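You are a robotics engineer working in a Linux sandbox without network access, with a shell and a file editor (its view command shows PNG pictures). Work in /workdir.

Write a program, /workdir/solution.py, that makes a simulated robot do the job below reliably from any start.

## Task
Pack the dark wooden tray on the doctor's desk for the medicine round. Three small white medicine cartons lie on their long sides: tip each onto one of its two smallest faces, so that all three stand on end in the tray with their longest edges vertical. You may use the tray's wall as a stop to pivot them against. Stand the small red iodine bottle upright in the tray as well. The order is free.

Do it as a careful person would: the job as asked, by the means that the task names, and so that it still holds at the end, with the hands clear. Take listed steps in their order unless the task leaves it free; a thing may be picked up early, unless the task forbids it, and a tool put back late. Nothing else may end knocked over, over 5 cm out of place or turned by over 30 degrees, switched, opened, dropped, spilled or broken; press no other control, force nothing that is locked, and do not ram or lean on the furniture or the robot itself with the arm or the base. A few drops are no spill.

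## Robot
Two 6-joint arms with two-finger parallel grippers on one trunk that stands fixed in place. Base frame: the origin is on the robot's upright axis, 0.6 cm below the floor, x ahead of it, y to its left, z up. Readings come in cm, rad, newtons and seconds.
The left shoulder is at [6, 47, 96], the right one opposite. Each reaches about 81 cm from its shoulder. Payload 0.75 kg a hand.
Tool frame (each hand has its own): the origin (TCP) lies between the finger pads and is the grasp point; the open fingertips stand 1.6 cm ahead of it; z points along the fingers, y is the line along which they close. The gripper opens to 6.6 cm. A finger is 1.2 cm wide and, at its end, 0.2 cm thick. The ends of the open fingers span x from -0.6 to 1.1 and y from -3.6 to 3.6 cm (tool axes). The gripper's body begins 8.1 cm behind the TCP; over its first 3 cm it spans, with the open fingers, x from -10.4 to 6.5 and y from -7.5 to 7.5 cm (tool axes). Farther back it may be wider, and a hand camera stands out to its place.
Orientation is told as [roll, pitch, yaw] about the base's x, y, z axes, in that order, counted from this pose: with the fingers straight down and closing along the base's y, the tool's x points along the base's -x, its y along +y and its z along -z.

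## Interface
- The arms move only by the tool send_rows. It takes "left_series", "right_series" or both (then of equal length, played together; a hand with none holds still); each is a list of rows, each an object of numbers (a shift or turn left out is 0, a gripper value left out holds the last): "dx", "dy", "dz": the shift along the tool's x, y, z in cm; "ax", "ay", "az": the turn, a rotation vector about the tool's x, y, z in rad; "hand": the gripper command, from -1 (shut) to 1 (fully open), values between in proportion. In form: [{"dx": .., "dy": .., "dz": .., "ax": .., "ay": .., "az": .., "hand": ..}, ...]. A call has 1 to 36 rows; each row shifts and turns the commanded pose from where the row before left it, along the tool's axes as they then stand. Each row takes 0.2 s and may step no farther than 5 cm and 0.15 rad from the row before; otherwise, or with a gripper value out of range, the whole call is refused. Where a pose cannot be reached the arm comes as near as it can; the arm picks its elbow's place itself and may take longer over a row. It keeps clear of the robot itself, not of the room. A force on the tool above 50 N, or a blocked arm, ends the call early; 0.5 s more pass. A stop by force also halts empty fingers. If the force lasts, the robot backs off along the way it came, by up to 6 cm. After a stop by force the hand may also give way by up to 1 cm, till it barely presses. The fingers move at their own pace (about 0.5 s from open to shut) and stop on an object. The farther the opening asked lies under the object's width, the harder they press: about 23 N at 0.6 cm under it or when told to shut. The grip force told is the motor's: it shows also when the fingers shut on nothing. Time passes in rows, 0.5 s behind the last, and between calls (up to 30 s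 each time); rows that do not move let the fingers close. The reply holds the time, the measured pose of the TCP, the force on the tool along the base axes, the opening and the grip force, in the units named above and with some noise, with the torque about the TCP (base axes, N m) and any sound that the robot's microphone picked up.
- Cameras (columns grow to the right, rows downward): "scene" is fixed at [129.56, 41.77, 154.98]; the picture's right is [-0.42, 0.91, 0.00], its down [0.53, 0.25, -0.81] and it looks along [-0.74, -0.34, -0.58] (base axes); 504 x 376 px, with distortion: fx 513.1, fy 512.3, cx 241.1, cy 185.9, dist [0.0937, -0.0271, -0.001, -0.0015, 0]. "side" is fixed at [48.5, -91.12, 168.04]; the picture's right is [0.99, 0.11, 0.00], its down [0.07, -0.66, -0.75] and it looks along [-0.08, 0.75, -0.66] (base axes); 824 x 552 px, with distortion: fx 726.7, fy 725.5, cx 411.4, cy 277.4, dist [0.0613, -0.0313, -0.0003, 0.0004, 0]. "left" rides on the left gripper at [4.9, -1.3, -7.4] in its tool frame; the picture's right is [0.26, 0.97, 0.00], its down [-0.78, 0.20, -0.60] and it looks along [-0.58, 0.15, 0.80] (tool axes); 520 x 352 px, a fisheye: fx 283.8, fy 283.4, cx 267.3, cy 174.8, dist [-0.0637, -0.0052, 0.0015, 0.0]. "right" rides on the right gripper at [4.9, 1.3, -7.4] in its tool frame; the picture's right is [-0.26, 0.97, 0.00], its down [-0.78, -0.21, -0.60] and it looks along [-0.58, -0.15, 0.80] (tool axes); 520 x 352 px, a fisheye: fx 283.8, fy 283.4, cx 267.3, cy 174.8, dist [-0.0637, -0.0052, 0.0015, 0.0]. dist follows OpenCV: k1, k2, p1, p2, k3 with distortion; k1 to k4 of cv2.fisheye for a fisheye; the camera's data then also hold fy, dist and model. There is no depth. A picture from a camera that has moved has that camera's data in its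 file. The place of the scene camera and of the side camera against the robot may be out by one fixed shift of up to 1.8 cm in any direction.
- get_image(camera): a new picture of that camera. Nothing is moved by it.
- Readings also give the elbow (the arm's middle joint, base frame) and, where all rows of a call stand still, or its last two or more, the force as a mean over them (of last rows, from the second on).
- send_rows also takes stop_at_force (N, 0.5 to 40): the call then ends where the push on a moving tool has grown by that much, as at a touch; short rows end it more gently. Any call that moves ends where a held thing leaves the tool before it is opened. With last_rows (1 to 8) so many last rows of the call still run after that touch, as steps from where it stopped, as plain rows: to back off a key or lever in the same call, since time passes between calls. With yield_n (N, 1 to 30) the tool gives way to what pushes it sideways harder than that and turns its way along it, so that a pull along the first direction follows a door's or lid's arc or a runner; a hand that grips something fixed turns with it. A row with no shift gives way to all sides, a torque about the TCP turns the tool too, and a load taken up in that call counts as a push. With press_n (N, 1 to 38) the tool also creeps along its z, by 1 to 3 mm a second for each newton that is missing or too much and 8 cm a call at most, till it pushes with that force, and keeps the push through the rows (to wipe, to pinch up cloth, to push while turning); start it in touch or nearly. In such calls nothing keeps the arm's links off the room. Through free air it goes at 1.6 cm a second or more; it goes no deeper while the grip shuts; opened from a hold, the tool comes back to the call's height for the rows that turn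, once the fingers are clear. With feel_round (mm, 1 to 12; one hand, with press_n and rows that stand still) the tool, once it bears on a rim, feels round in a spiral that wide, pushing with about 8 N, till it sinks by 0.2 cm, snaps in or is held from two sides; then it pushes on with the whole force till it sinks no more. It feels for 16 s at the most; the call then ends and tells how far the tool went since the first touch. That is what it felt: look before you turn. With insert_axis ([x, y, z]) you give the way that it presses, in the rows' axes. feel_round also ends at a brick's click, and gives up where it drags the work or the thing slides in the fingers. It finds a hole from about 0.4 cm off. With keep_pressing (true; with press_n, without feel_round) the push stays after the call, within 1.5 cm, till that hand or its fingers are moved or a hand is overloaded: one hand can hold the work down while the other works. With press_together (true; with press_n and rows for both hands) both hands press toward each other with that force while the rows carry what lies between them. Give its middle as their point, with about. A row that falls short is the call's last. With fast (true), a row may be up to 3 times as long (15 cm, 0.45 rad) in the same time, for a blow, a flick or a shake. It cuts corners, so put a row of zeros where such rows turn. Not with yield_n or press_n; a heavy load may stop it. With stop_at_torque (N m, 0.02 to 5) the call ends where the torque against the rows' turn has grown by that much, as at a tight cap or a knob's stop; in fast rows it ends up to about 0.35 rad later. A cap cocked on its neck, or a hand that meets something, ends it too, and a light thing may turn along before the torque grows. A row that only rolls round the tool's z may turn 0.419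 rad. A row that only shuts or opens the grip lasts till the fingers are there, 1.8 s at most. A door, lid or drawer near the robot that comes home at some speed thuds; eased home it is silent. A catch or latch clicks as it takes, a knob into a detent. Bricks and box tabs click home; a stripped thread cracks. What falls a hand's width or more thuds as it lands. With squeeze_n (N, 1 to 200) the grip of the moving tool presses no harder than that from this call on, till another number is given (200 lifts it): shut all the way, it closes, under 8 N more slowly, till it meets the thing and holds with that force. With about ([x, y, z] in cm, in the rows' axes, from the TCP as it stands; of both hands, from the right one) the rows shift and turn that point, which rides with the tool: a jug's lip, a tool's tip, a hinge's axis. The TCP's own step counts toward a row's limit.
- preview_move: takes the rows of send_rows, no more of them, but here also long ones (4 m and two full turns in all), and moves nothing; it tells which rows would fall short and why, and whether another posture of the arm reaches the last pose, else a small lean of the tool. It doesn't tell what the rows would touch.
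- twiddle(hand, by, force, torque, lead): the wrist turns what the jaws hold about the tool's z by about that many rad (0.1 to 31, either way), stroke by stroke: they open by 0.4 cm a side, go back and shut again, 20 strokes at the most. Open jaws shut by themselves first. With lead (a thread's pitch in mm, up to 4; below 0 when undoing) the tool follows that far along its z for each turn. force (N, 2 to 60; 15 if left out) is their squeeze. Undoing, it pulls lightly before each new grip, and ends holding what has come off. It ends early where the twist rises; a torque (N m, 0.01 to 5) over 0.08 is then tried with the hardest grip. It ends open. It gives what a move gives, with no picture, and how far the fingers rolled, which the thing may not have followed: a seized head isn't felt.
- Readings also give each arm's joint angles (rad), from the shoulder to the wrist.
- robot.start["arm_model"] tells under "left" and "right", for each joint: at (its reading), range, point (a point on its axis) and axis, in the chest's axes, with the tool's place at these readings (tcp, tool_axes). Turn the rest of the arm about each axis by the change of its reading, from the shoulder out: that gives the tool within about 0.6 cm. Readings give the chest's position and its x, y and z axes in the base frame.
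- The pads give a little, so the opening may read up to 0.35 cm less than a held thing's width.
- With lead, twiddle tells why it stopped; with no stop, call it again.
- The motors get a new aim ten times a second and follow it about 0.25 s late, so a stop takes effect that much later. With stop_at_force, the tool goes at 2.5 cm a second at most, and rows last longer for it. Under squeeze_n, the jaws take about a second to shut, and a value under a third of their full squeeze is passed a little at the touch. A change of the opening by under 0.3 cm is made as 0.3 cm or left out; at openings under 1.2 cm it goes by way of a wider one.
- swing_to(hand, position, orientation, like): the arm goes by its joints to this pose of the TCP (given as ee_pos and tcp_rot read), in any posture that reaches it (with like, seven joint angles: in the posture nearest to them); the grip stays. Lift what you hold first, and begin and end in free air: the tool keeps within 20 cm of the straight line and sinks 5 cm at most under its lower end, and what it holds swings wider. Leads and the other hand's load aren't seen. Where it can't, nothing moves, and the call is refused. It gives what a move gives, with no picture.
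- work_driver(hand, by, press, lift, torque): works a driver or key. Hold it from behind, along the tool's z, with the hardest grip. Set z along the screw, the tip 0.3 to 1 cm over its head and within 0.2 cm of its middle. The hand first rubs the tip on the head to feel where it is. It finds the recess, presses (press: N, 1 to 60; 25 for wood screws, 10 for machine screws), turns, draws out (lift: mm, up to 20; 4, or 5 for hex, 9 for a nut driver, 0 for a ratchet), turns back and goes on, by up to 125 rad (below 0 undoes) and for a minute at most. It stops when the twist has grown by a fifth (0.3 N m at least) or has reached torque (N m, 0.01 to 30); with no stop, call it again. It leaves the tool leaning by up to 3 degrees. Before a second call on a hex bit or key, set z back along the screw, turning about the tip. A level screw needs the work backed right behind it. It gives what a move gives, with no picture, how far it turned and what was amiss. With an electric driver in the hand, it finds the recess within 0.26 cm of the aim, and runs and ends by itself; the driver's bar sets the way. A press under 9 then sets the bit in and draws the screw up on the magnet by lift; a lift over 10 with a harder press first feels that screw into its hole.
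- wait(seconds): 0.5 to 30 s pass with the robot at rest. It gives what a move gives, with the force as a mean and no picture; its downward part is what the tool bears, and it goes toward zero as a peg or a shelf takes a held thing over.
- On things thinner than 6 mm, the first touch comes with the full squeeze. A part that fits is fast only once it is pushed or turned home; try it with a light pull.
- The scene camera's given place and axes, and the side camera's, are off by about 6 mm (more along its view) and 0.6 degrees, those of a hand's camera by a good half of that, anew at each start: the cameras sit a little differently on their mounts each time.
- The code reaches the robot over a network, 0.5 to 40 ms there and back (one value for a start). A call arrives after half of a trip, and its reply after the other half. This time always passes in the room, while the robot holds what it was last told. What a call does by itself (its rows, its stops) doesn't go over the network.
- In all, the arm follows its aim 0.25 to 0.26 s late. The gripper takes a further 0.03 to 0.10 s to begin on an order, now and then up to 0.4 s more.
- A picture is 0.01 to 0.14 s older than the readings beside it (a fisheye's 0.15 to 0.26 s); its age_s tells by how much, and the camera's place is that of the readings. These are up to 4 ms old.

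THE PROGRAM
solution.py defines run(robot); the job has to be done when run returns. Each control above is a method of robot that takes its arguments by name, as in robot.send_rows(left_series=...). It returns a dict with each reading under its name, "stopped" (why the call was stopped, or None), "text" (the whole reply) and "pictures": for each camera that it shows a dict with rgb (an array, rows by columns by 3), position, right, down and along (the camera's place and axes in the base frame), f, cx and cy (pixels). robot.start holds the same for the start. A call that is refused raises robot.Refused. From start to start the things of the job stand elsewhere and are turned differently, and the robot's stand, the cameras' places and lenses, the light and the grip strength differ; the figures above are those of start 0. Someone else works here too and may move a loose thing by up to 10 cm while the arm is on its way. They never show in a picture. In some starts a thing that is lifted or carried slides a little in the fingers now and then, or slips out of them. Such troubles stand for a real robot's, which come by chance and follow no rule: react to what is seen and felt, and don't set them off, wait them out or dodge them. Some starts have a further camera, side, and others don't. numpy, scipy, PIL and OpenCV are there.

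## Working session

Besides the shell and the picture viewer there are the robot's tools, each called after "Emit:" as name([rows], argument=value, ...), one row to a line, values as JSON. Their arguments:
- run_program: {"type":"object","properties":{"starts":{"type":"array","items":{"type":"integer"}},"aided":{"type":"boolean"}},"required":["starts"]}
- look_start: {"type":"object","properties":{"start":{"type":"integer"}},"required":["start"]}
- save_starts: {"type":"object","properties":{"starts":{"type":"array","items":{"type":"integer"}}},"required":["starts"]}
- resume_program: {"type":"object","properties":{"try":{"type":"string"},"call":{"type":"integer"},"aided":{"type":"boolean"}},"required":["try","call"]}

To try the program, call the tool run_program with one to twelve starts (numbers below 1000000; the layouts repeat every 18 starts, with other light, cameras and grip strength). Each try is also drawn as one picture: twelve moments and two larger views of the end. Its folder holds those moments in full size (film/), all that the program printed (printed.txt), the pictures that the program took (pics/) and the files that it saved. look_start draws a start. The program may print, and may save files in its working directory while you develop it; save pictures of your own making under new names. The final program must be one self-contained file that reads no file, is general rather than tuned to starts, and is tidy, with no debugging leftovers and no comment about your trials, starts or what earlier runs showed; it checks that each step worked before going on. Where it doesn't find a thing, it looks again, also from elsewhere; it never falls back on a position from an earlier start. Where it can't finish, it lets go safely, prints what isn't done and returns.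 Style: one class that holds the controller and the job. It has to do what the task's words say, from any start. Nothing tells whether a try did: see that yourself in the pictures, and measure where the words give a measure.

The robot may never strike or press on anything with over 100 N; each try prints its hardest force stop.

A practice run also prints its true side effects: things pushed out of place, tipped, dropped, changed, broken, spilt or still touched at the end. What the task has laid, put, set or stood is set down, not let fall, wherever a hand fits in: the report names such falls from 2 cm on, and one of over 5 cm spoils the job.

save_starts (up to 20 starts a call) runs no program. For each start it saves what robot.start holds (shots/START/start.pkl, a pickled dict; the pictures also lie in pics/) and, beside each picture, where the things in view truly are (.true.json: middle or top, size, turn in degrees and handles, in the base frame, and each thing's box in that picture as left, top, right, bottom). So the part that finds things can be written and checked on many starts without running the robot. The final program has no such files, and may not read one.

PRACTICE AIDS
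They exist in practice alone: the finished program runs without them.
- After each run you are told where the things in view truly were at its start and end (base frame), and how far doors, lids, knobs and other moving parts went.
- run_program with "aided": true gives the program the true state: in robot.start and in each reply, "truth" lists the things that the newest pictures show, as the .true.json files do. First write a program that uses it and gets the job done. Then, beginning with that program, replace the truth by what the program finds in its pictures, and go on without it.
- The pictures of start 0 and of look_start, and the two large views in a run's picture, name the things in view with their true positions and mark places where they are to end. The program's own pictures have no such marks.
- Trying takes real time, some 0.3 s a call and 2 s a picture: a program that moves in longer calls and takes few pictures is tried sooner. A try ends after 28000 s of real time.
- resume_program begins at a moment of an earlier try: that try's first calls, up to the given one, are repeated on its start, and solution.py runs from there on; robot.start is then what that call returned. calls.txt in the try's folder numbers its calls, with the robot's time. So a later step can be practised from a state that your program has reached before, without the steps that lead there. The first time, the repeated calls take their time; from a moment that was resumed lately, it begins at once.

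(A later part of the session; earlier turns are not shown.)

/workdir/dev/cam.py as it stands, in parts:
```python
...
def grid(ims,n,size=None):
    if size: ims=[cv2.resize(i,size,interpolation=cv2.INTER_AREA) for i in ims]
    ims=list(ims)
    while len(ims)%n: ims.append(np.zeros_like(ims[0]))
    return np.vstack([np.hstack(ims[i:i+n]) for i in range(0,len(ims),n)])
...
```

```bash
cd /workdir/dev && cat devlib.py aided1.py cam.py t5.py t7.py; cat ../mont.py; ls ../runs ../shots
```

```text
def truth_scene(job, things):
    T = [t for t in things if t['name'] == 'wooden tray' and 'centre' in t][0]
    job.tray = pose(np.array(T['centre']) - [0, 0, 3.2], about_z(math.radians(T['yaw'] + 90)))
    job.things = []
    for t in things:
        if t['name'] == 'medicine box':
            job.things.append(job.resting('carton', 'side', *t['centre'][:2], math.radians(t['yaw'])))
        if t['name'] == 'iodine bottle':
            job.things.append(job.resting('bottle', 'end', *t['centre'][:2], 0))

import pickle
np.set_printoptions(precision=2,suppress=True,linewidth=200)
class Aided(TrayPacker):
    log=[]
    def snap(s,tag,cams,arm=None):
        for c in cams:
            r=s.robot.get_image(camera=c)
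            s.log.append(dict(tag=tag,cam=c,pic=r['pictures'][c],truth=r.get('truth'),arm=arm and arm.name,q={n:a.q.copy() for n,a in s.arms.items()},opening={n:a.opening for n,a in s.arms.items()},
                 rising={n:a.rising.copy() for n,a in s.arms.items()}))
            if cams[-1]==c and arm:
                t=s.forward(arm,arm.q).p
                near=[x for x in r['truth']['things'] if 'centre' in x and x['name'][:3] in('med','iod')] if isinstance(r['truth'],dict) else [x for x in r['truth'] if 'centre' in x and x['name'][:3] in('med','iod')]
                if near:
                    x=min(near,key=lambda x:np.linalg.norm(x['centre']-t)); print('     ',tag,x['centre'],x['size'],x['yaw'],x['tilt'],x['foot_top_z'])
    def send(s,arm,rows,**o):
        for first in range(0,len(rows),36):
            s.reply=reply=s.robot.send_rows(**{arm.name+'_series':rows[first:first+36]},**o); s.read(reply)
            if reply['stopped']: print('STOP',reply['stopped'],reply['text']); arm.command=arm.q.copy(); return False
        return True
    def err(s,arm,tool,tag):
        t=s.forward(arm,arm.q); print('  ',tag,'err',t.p-tool.p,np.degrees(turn_between(tool.R,t.R)).round(1),'F',s.reply[arm.name+'_ft_force'],arm.opening,s.reply[arm.name+'_gripper_force'])
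    def go(s,arm,tool,tag,pace=1.0):
        s.go_straight(arm,tool,pace); s.err(arm,tool,tag)
    def home(s,arm):
        s.follow(arm,s.route(arm,arm.q,s.forward(arm,arm.home),arm.opening),3.0)
    def run(s):
        tr=s.robot.start['truth']; truth_scene(s,tr['things'] if isinstance(tr,dict) else tr)
        for a in s.arms.values(): s.follow(a,s.sweep(a,a.q,a.home),3.0)
        s.snap('survey',list(s.robot.start['pictures']))
        while True:
            w=s.plan()
            if not w: break
            g,pl=w.first; arm=g.arm; other=s.other(arm)
            print(g.thing.kind,arm.name,g.thing.p,np.degrees([g.lean,pl.lean,pl.spot[2]]),pl.thing.p)
            s.set_jaws(arm,g.opening)
            hover=raised(g.tool,HOVER['pick'])
            s.follow(arm,s.route(arm,arm.q,hover,g.opening),3.0); s.err(arm,hover,'hover'); s.snap('hover',[arm.name],arm)
            s.go(arm,raised(g.tool,2.5),'near'); s.snap('near',[arm.name],arm)
            s.go(arm,g.tool,'grip',0.6); s.snap('at',[arm.name],arm)
            s.set_jaws(arm,0,SQUEEZE[g.thing.kind]); s.err(arm,g.tool,'shut'); s.snap('shut',[arm.name],arm)
            s.go(arm,hover,'lift'); s.snap('lifted',[arm.name],arm)
            hover=raised(pl.tool,HOVER['place'])
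            s.follow(arm,s.route(arm,arm.q,hover,g.width,g),2.0); s.err(arm,hover,'over'); s.snap('over',list(s.robot.start['pictures']),arm)
            s.go(arm,raised(pl.tool,1.2),'low',0.6); s.snap('low',[arm.name,other.name],arm)
            arm.touching=True
            for h in (0.4,-0.2,-0.8):
                s.go(arm,raised(pl.tool,h),f'down{h}',0.4); s.snap('down',[arm.name],arm)
            s.set_jaws(arm,pl.opening if hasattr(pl,'opening') else min(g.width+3,6.6)); s.err(arm,pl.tool,'open'); s.snap('open',[arm.name],arm)
            arm.touching=False
            s.go(arm,raised(pl.tool,7),'up'); s.snap('up',[arm.name],arm)
            s.things=s.all_but(g.thing)+[pl.thing]
            s.home(arm); s.snap('survey',list(s.robot.start['pictures']))
def run(robot):
    j=Aided(robot)
    try: j.run()
    finally: pickle.dump(j.log,open('log.pkl','wb'))
from kin import *
import json,glob
np.set_printoptions(precision=2,suppress=True,linewidth=200)
def proj(c,P,p=None,R=None):
    if R is None: R=np.c_[c['right'],c['down'],c['along']]
    if p is None: p=np.array(c['position'])
    X=(np.asarray(P,float)-p)@R
    d=c['dist']
    if c['model']=='fisheye':
        r=np.hypot(X[...,0],X[...,1])+1e-9; t=np.arctan2(r,X[...,2]); t2=t*t
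        s=t*(1+t2*(d[0]+t2*(d[1]+t2*(d[2]+t2*d[3]))))/r
        x,y=X[...,0]*s,X[...,1]*s
    else:
        a,b=X[...,0]/X[...,2],X[...,1]/X[...,2]; r2=a*a+b*b
        k=1+r2*(d[0]+r2*(d[1]+r2*d[4]))
        x=a*k+2*d[2]*a*b+d[3]*(r2+2*a*a); y=b*k+d[2]*(r2+2*b*b)+2*d[3]*a*b
    return np.stack([c['f']*x+c['cx'],c['fy']*y+c['cy']],-1)
def box_edges(c,size,R):
    s=np.array(size)/2; out=[]
    for ax in range(3):
        o=[i for i in range(3) if i!=ax]
        for a in(-1,1):
            for b in(-1,1):
                p=np.zeros((12,3)); p[:,ax]=np.linspace(-1,1,12); p[:,o[0]]=a; p[:,o[1]]=b
                out.append(np.array(c)+(p*s)@R.T)
    return out
def truth_lines(things):
    L=[]
    for t in things:
        if t['name'] in('medicine box','wooden tray') and 'centre' in t: L+=box_edges(t['centre'],t['size'],Rz(np.radians(t['yaw'])))
        if t['name']=='wooden tray' and 'top' in t: L+=box_edges(t['top'],t['size']+[0],Rz(np.radians(t['yaw'])))
        if t['name']=='iodine bottle':
            a=np.linspace(0,2*np.pi,30)
            for z in(-4.25,4.25): L.append(np.array(t['centre'])+np.c_[2*np.cos(a),2*np.sin(a),z+0*a])
    return L
def draw(c,lines,k=2,col=(255,255,0),im=None,p=None,R=None):
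    if im is None: im=cv2.resize(c['rgb'][:,:,::-1],None,fx=k,fy=k,interpolation=cv2.INTER_CUBIC)
    for l in lines:
        u=(proj(c,l,p,R)+0.5)*k-0.5
        if np.abs(u).max()<1e4: cv2.polylines(im,[(u*16).astype(np.int32)],False,col,1,cv2.LINE_AA,4)
    return im
def grid(ims,n,size=None):
    if size: ims=[cv2.resize(i,size,interpolation=cv2.INTER_AREA) for i in ims]
    ims=list(ims)
    while len(ims)%n: ims.append(np.zeros_like(ims[0]))
    return np.vstack([np.hstack(ims[i:i+n]) for i in range(0,len(ims),n)])
def start_truth(s):
    seen={}
    for f in glob.glob(f'/workdir/shots/{s}/pics/*.true.json'):
        for t in json.load(open(f))['things']: seen[(t['name'],tuple(t.get('centre',t.get('top'))))]=t
    return list(seen.values())
import pickle,time,sys
from cam import start_truth
exec(''.join(open(f).read() for f in ['p0_head.py','p3_init.py','p1_arm.py','p2_plan.py','devlib.py']))
np.set_printoptions(precision=2,suppress=True,linewidth=200)
for s in map(int,sys.argv[1:]):
    job=TrayPacker(Record(start=pickle.load(open(f'../shots/{s}/start.pkl','rb'))))
    truth_scene(job,start_truth(s)); t0=time.time(); out=[]
    while True:
        w=job.plan()
        if not w: break
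        g,pl=w.first
        job.things=job.all_but(g.thing)+[pl.thing]
        l=(pl.thing.p-job.tray.p)@job.tray.R
        out.append(f"{g.thing.kind[0]}{g.arm.name[0].upper()} l{np.degrees(g.lean):.0f} o{g.opening:.1f} ({l[0]:.0f},{l[1]:.0f}) h{np.degrees(pl.spot[2]):.0f} m{w.merit:.1f}/{len(w.todo)}")
    print(s,len(out),f'{time.time()-t0:.0f}s',' | '.join(out))
from cam import *
import sys
log=pickle.load(open(sys.argv[1],'rb'))
tags=sys.argv[2].split(',')
ims=[]
for e in log:
    if e['tag'] in tags and e['cam'] in SG:
        im=e['pic']['rgb'][:,:,::-1].copy(); cv2.putText(im,e['tag']+' '+e['cam'],(5,340),0,0.6,(0,255,255),1); ims.append(im)
cv2.imwrite('../v/a.png',grid(ims[:int(sys.argv[3])],4))
import pickle,sys,cv2,numpy as np
cam=sys.argv[1]; ss=[int(x) for x in sys.argv[3:]]
ims=[]
for s in ss:
    d=pickle.load(open(f'shots/{s}/start.pkl','rb'))
    if cam not in d['pictures']: continue
    im=d['pictures'][cam]['rgb'][:,:,::-1].copy()
    im=cv2.resize(im,(560,400))
    cv2.putText(im,str(s),(5,25),0,0.8,(0,255,255),2)
    ims.append(im)
while len(ims)%3: ims.append(np.zeros_like(ims[0]))
cv2.imwrite(sys.argv[2],np.vstack([np.hstack(ims[i:i+3]) for i in range(0,len(ims),3)]))
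../runs:
004_start1
005_start11
006_start11
007_start9

../shots:
0
1
10
1000
1001
1002
1003
1004
1005
1006
1007
1008
1009
11
12
13
14
15
16
17
18
19
2
20
21
22
23
24
25
26
27
28
29
3
30
31
32
33
34
35
36
37
4
5
50010
50011
50012
50013
50014
6
7
8
9
900015
900016
900017
900018
900019
```

```bash
cd /workdir && python mont.py scene v/a.png 0 1 2 3 4 5 6 7 8 && python mont.py scene v/b.png 9 10 11 12 13 14 15 16 17 && python mont.py side v/c.png 0 1 2 3 4 5 6 7 8; ls start0/pics; cat start0/pics/000_scene.true.json 2>/dev/null | head -50; cat shots/0/pics/*scene*.true.json | head -c 3000
```

```text
000_left.json
000_left.png
000_right.json
000_right.png
000_scene.json
000_scene.png
000_side.json
000_side.png
{"time_s": 0.0, "things": [{"name": "medicine box", "centre": [41.1, -18.9, 77.1], "size": [7.8, 3.0, 5.0], "yaw": 51.0, "tilt": 0, "foot_top_z": [74.6, 79.6], "box": [163, 178, 186, 212]}, {"name": "wooden tray", "centre": [59.0, 1.8, 77.8], "size": [32.0, 23.0, 5.8], "yaw": -87.0, "tilt": 0, "foot_top_z": [74.9, 80.7], "box": [118, 205, 303, 335]}, {"name": "medicine box", "centre": [38.2, -5.0, 77.1], "size": [7.8, 3.0, 5.0], "yaw": 57.0, "tilt": 0, "foot_top_z": [74.6, 79.6], "box": [216, 185, 242, 220]}, {"name": "medicine box", "centre": [41.1, 5.0, 77.1], "size": [7.8, 3.0, 5.0], "yaw": 63.0, "tilt": 0, "foot_top_z": [74.6, 79.6], "box": [246, 202, 277, 238]}, {"name": "iodine bottle", "centre": [36.0, 12.6, 78.8], "size": [4.0, 4.0, 8.5], "yaw": -72.0, "tilt": 0, "foot_top_z": [74.6, 83.1], "box": [290, 193, 308, 229]}, {"name": "wooden tray", "top": [59.0, 1.8, 75.9], "size": [28.0, 20.0], "yaw": -87.0}, {"name": "mouse mat", "centre": [60.3, 2.5, 74.7], "size": [23.0, 21.0, 0.3], "yaw": -157.0, "tilt": 0, "foot_top_z": [74.6, 74.9], "box": [175, 305, 209,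 320]}, {"name": "desk upper drawer", "centre": [49.6, 10.3, 59.9], "handles": [[48.1, 29.4, 64.8]], "moves": "slides", "axis": [-0.05, 1.0, 0.0], "now": 0.0, "shut_open": [0.0, 33.0], "box": [315, 253, 359, 383]}, {"name": "keyboard three key", "centre": [73.6, 16.9, 76.2], "handles": [[73.6, 16.9, 76.5]], "moves": "slides", "axis": [0.0, -0.04, -1.0], "now": -0.0, "shut_open": [0.0, 0.2], "box": [246, 338, 257, 348]}, {"name": "keyboard six key", "centre": [73.7, 14.8, 76.3], "handles": [[73.7, 14.8, 76.6]], "moves": "slides", "axis": [0.0, -0.04, -1.0], "now": -0.0, "shut_open": [0.0, 0.2], "box": [235, 334, 246, 344]}, {"name": "keyboard nine key", "centre": [73.7, 12.7, 76.4], "handles": [[73.7, 12.7, 76.7]], "moves": "slides", "axis": [0.0, -0.04, -1.0], "now": -0.0, "shut_open": [0.0, 0.2], "box": [225, 331, 236, 340]}, {"name": "keyboard two key", "centre": [75.7, 17.0, 76.2], "handles": [[75.7, 17.0, 76.5]], "moves": "slides", "axis": [0.0, -0.04, -1.0], "now": -0.0, "shut_open": [0.0, 0.2], "box": [242, 347, 253, 358]}, {"name": "keyboard five key", "centre": [75.8, 14.9, 76.3], "handles": [[75.8, 14.9, 76.6]], "moves": "slides", "axis": [0.0, -0.04, -1.0], "now": -0.0, "shut_open": [0.0, 0.2], "box": [231, 343, 242, 353]}, {"name": "keyboard eight key", "centre": [75.8, 12.8, 76.4], "handles": [[75.8, 12.8, 76.7]], "moves": "slides", "axis": [0.0, -0.04, -1.0], "now": -0.0, "shut_open": [0.0, 0.2], "box": [220, 339, 231, 349]}]}
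```

View /workdir/v/a.png

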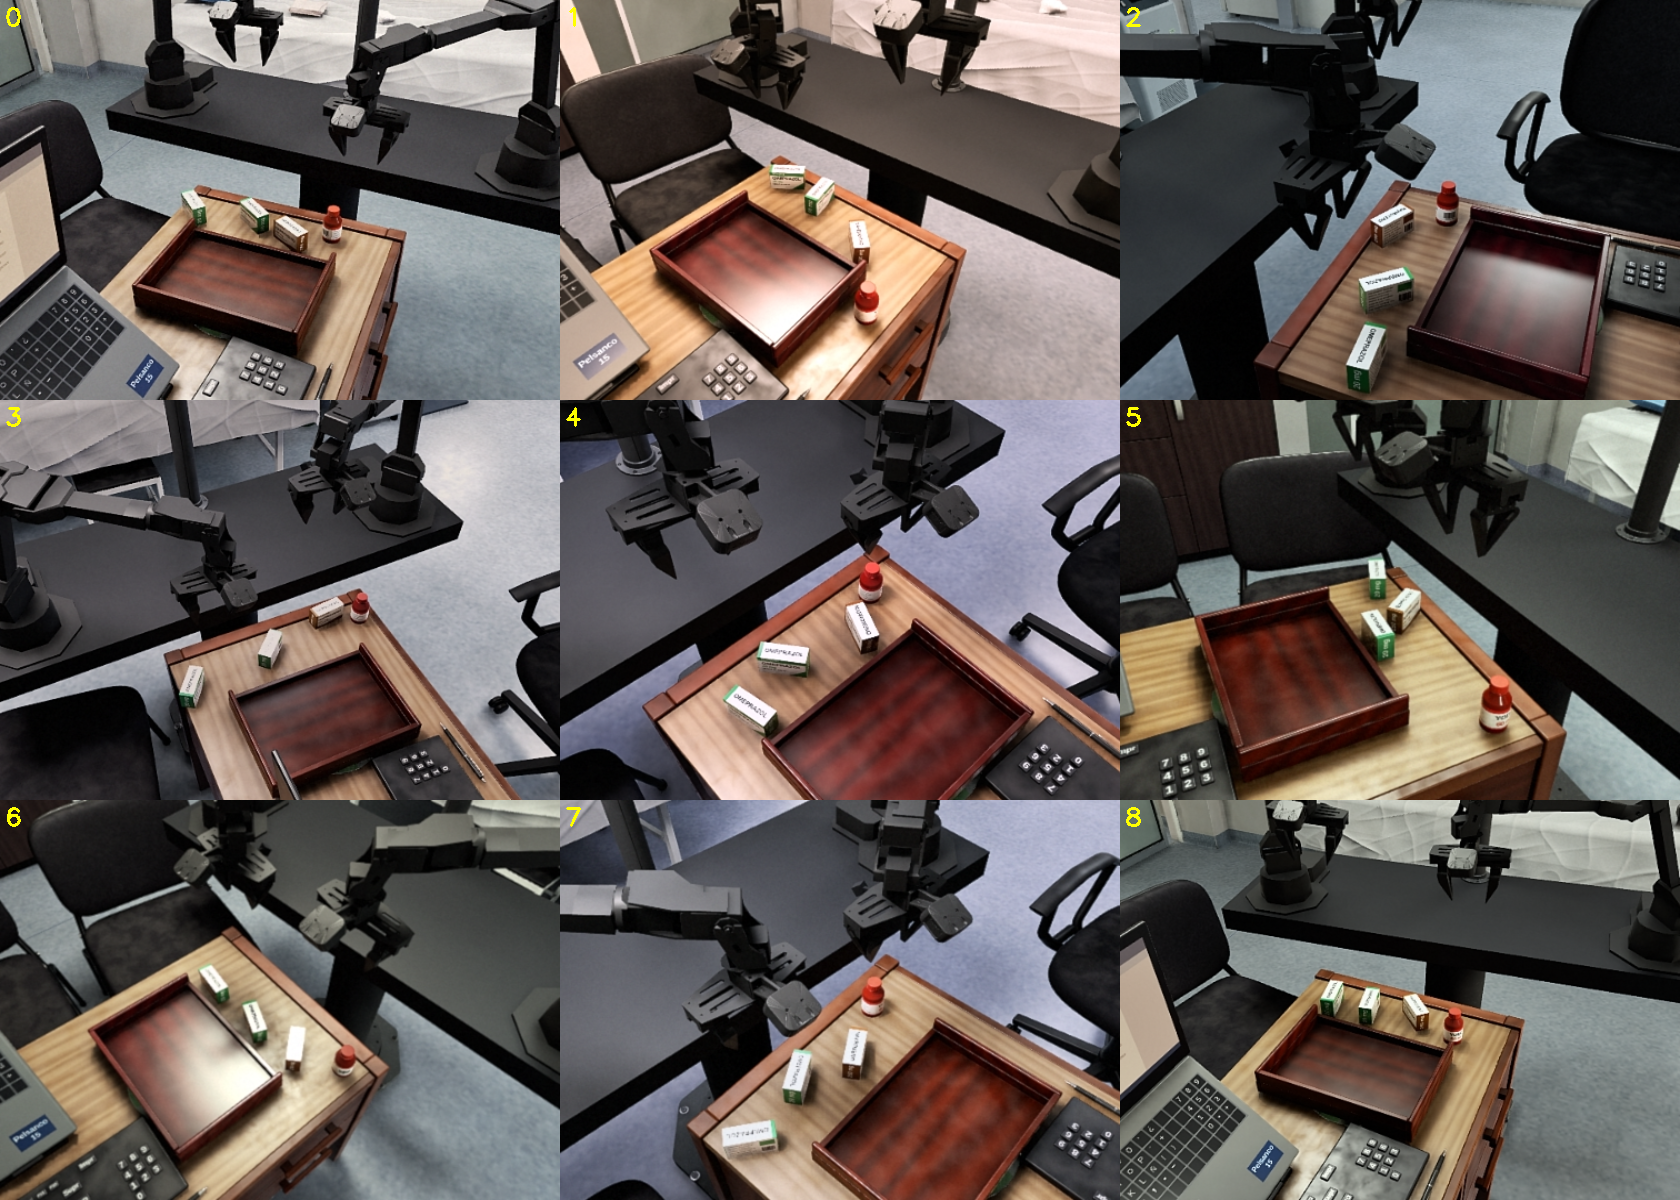

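View /workdir/v/b.png

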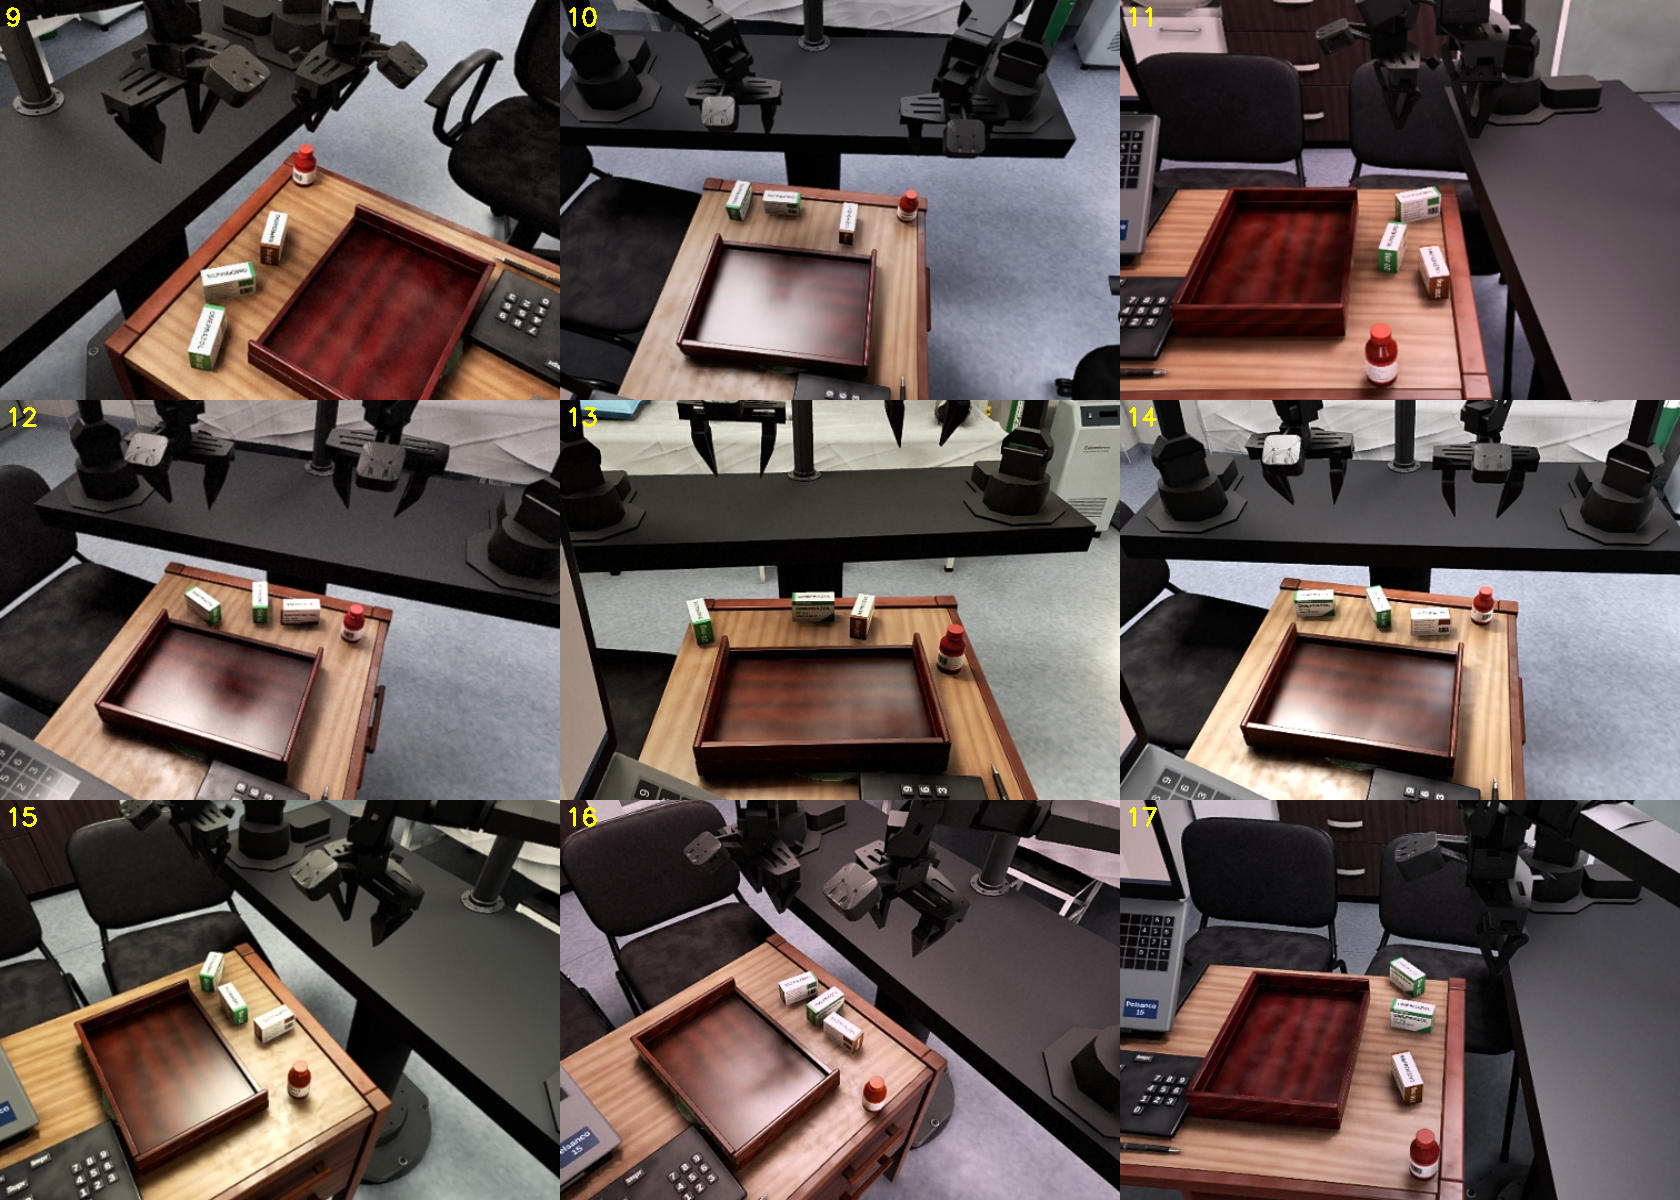

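View /workdir/v/c.png

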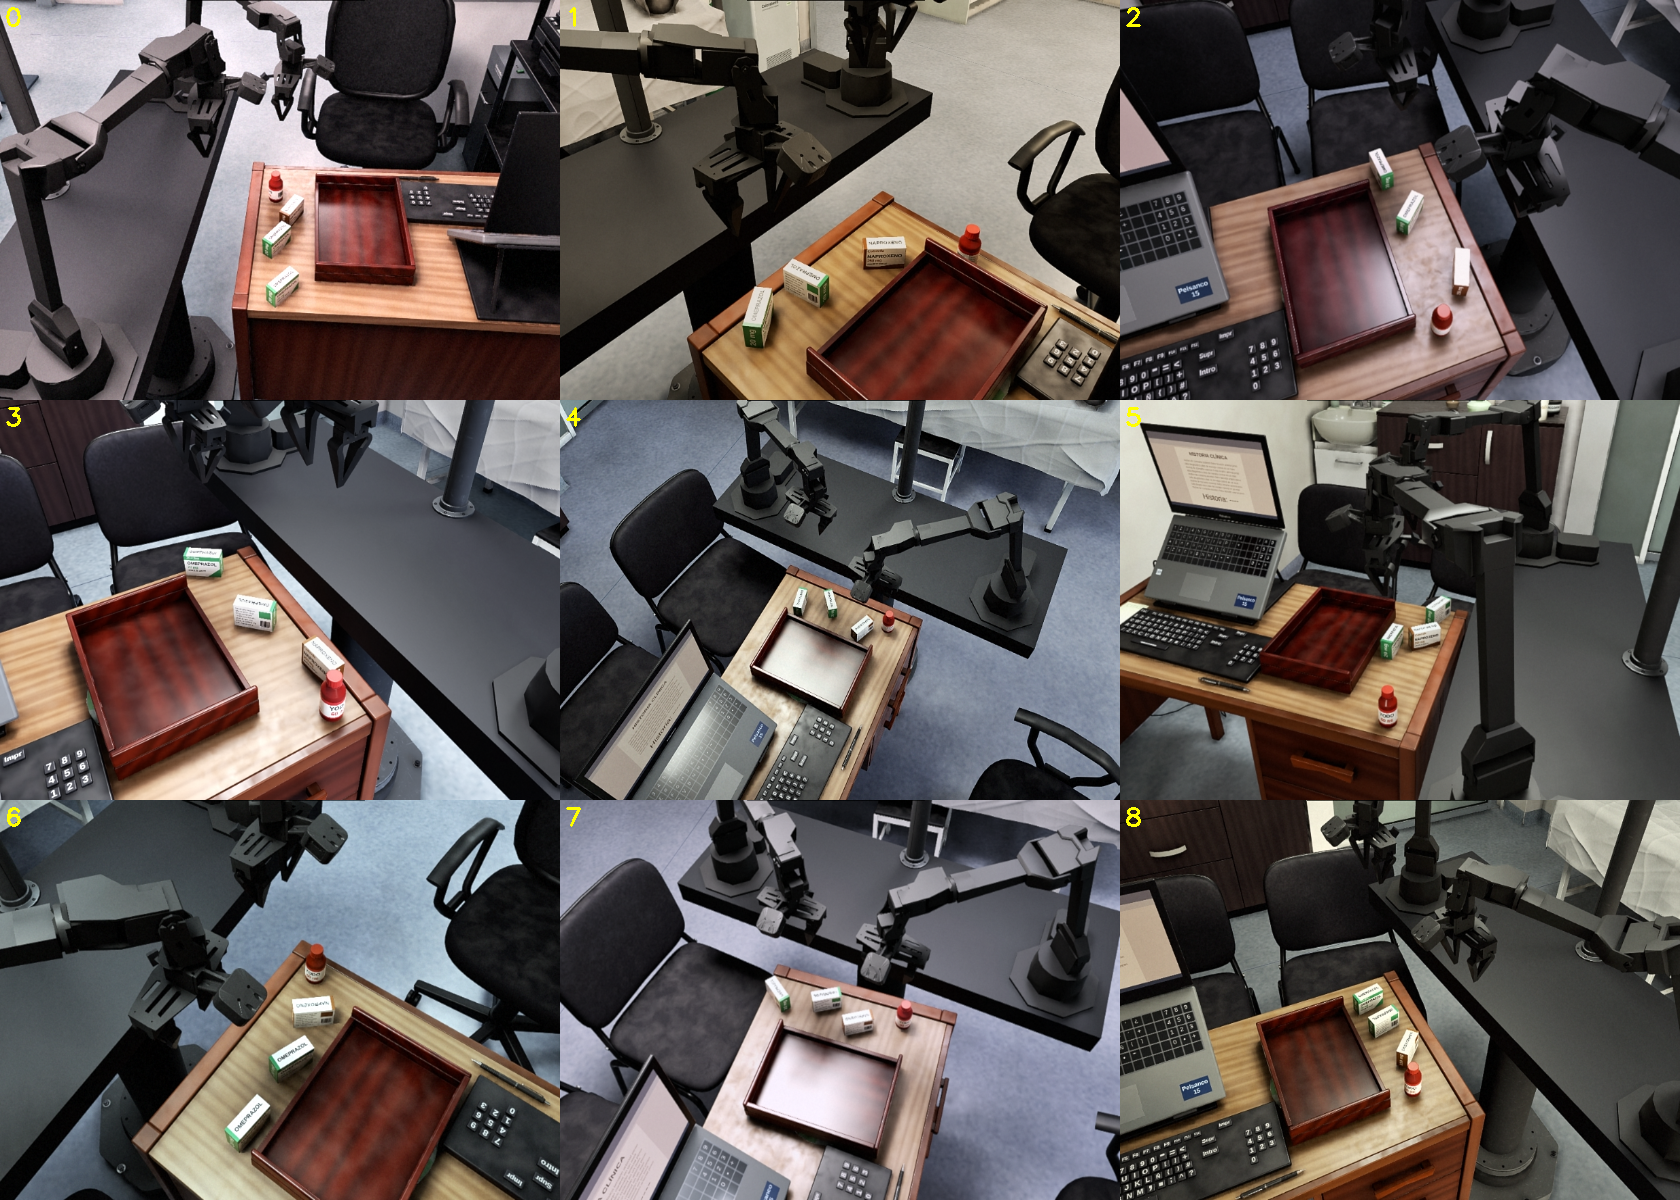

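```bash
cd /workdir && python mont.py left v/a.png 0 1 2 3 4 5 6 7 8; cd dev; cat kin.py; python - <<'E'
import pickle
log=pickle.load(open('../runs/007_start9/log.pkl','rb'))
print([(e['tag'],e['cam']) for e in log])
E
```

```text
import pickle
import numpy as np
import cv2
from scipy.spatial.transform import Rotation as Rot

R0 = np.diag([-1.0, 1.0, -1.0])
def rv(v): return Rot.from_rotvec(v).as_matrix()
def logr(R): return Rot.from_matrix(R).as_rotvec()
def Rz(a): return rv([0,0,a])
def Ry(a): return rv([0,a,0])
def Rx(a): return rv([a,0,0])
def rpy2R(rpy): return Rot.from_euler('xyz', rpy).as_matrix() @ R0
def tool(yaw, lean):
    """lean>0: wrist goes back (tool +x side low); yaw: direction of tool -x"""
    return Rz(yaw) @ Ry(-lean) @ R0
L1=np.hypot(30,6); A1=np.arctan2(6,30); L2=30.0; L3=19.98
SG={'left':-1.0,'right':1.0}
def sh(hand): return np.array([6.0,-47*SG[hand],96.0])
B=np.array([[1.0,0,0],[0,1,0],[0,0,1]])
def fk(hand,q):
    s=SG[hand]
    Ra=Rz(s*q[0])
    el=sh(hand)+Ra@Ry(q[1]+A1)@[0,0,L1]
    Rf=Ra@Ry(q[1]+q[2])
    w=el+Rf@[0,0,L2]
    R=Rf@Rz(s*q[3])@Ry(q[4])@Rz(s*q[5])
    return w+R[:,2]*L3,R
def ik(hand,p,R,flip=False):
    s=SG[hand]
    w=p-R[:,2]*L3-sh(hand)
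    r=np.hypot(w[0],w[1]); d=np.linalg.norm(w)
    if d>L1+L2-0.05: return None
    a0=np.arctan2(w[1],w[0])
    bend=np.arccos((d*d-L1*L1-L2*L2)/(2*L1*L2))
    a1=np.arctan2(r,w[2])-np.arctan2(L2*np.sin(bend),L1+L2*np.cos(bend))
    M=(Rz(a0)@Ry(a1+bend)).T@R
    e=Rot.from_matrix(M).as_euler('ZYZ')
    if flip: e=np.array([e[0]+np.pi,-e[1],e[2]+np.pi]); e=(e+np.pi)%(2*np.pi)-np.pi
    return np.array([s*a0,a1-A1,bend+A1,s*e[0],e[1],s*e[2]])
def q_of(rep,hand):
    q=np.array(rep[hand+'_joint angles']); return q[[0,1,3,4,5,6]]
def pose_of(rep,hand): return np.array(rep[hand+'_ee_pos']),rpy2R(rep[hand+'_tcp_rot'])
[('survey', 'scene'), ('survey', 'right'), ('survey', 'left'), ('survey', 'side'), ('hover', 'right'), ('near', 'right'), ('at', 'right'), ('shut', 'right'), ('lifted', 'right'), ('over', 'scene'), ('over', 'right'), ('over', 'left'), ('over', 'side'), ('low', 'right'), ('low', 'left'), ('down', 'right'), ('down', 'right'), ('down', 'right'), ('open', 'right'), ('up', 'right'), ('survey', 'scene'), ('survey', 'right'), ('survey', 'left'), ('survey', 'side'), ('hover', 'right'), ('near', 'right'), ('at', 'right'), ('shut', 'right'), ('lifted', 'right'), ('over', 'scene'), ('over', 'right'), ('over', 'left'), ('over', 'side'), ('low', 'right'), ('low', 'left'), ('down', 'right'), ('down', 'right'), ('down', 'right'), ('open', 'right'), ('up', 'right'), ('survey', 'scene'), ('survey', 'right'), ('survey', 'left'), ('survey', 'side'), ('hover', 'left'), ('near', 'left'), ('at', 'left'), ('shut', 'left'), ('lifted', 'left'), ('over', 'scene'), ('over', 'right'), ('over', 'left'), ('over', 'side'), ('low', 'left'), ('low', 'right'), ('down', 'left'), ('down', 'left'), ('down', 'left'), ('open', 'left'), ('up', 'left'), ('survey', 'scene'), ('survey', 'right'), ('survey',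 'left'), ('survey', 'side'), ('hover', 'right'), ('near', 'right'), ('at', 'right'), ('shut', 'right'), ('lifted', 'right'), ('over', 'scene'), ('over', 'right'), ('over', 'left'), ('over', 'side'), ('low', 'right'), ('low', 'left'), ('down', 'right'), ('down', 'right'), ('down', 'right'), ('open', 'right'), ('up', 'right'), ('survey', 'scene'), ('survey', 'right'), ('survey', 'left'), ('survey', 'side')]
```

View /workdir/v/a.png

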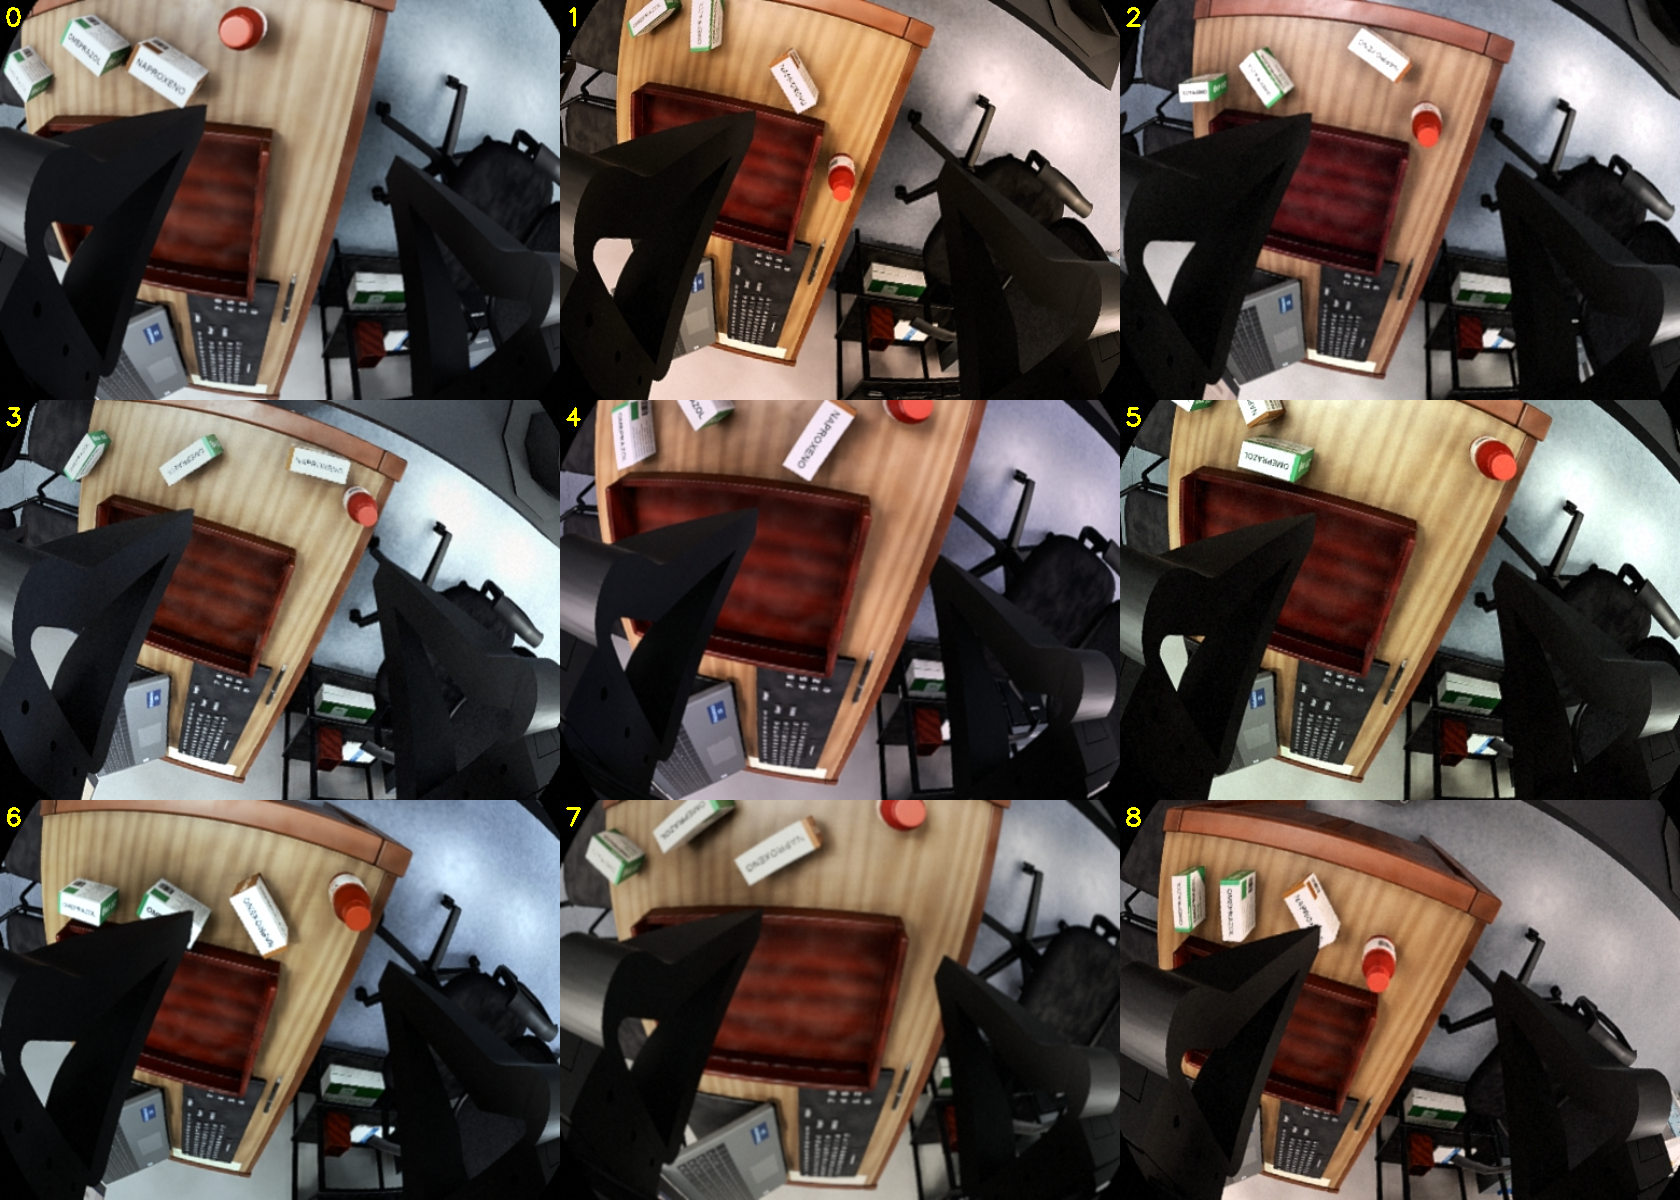

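```bash
cd /workdir/dev && python - <<'E'
from cam import *
log=pickle.load(open('../runs/007_start9/log.pkl','rb'))
S=[e for e in log if e['tag']=='survey']
ims=[cv2.resize(e['pic']['rgb'][:,:,::-1],(520,352),interpolation=cv2.INTER_AREA) for e in S[:4]+S[8:12]+S[-4:]]
cv2.imwrite('../v/a.png',grid(ims,4))
E
```

```text
(no output)
```

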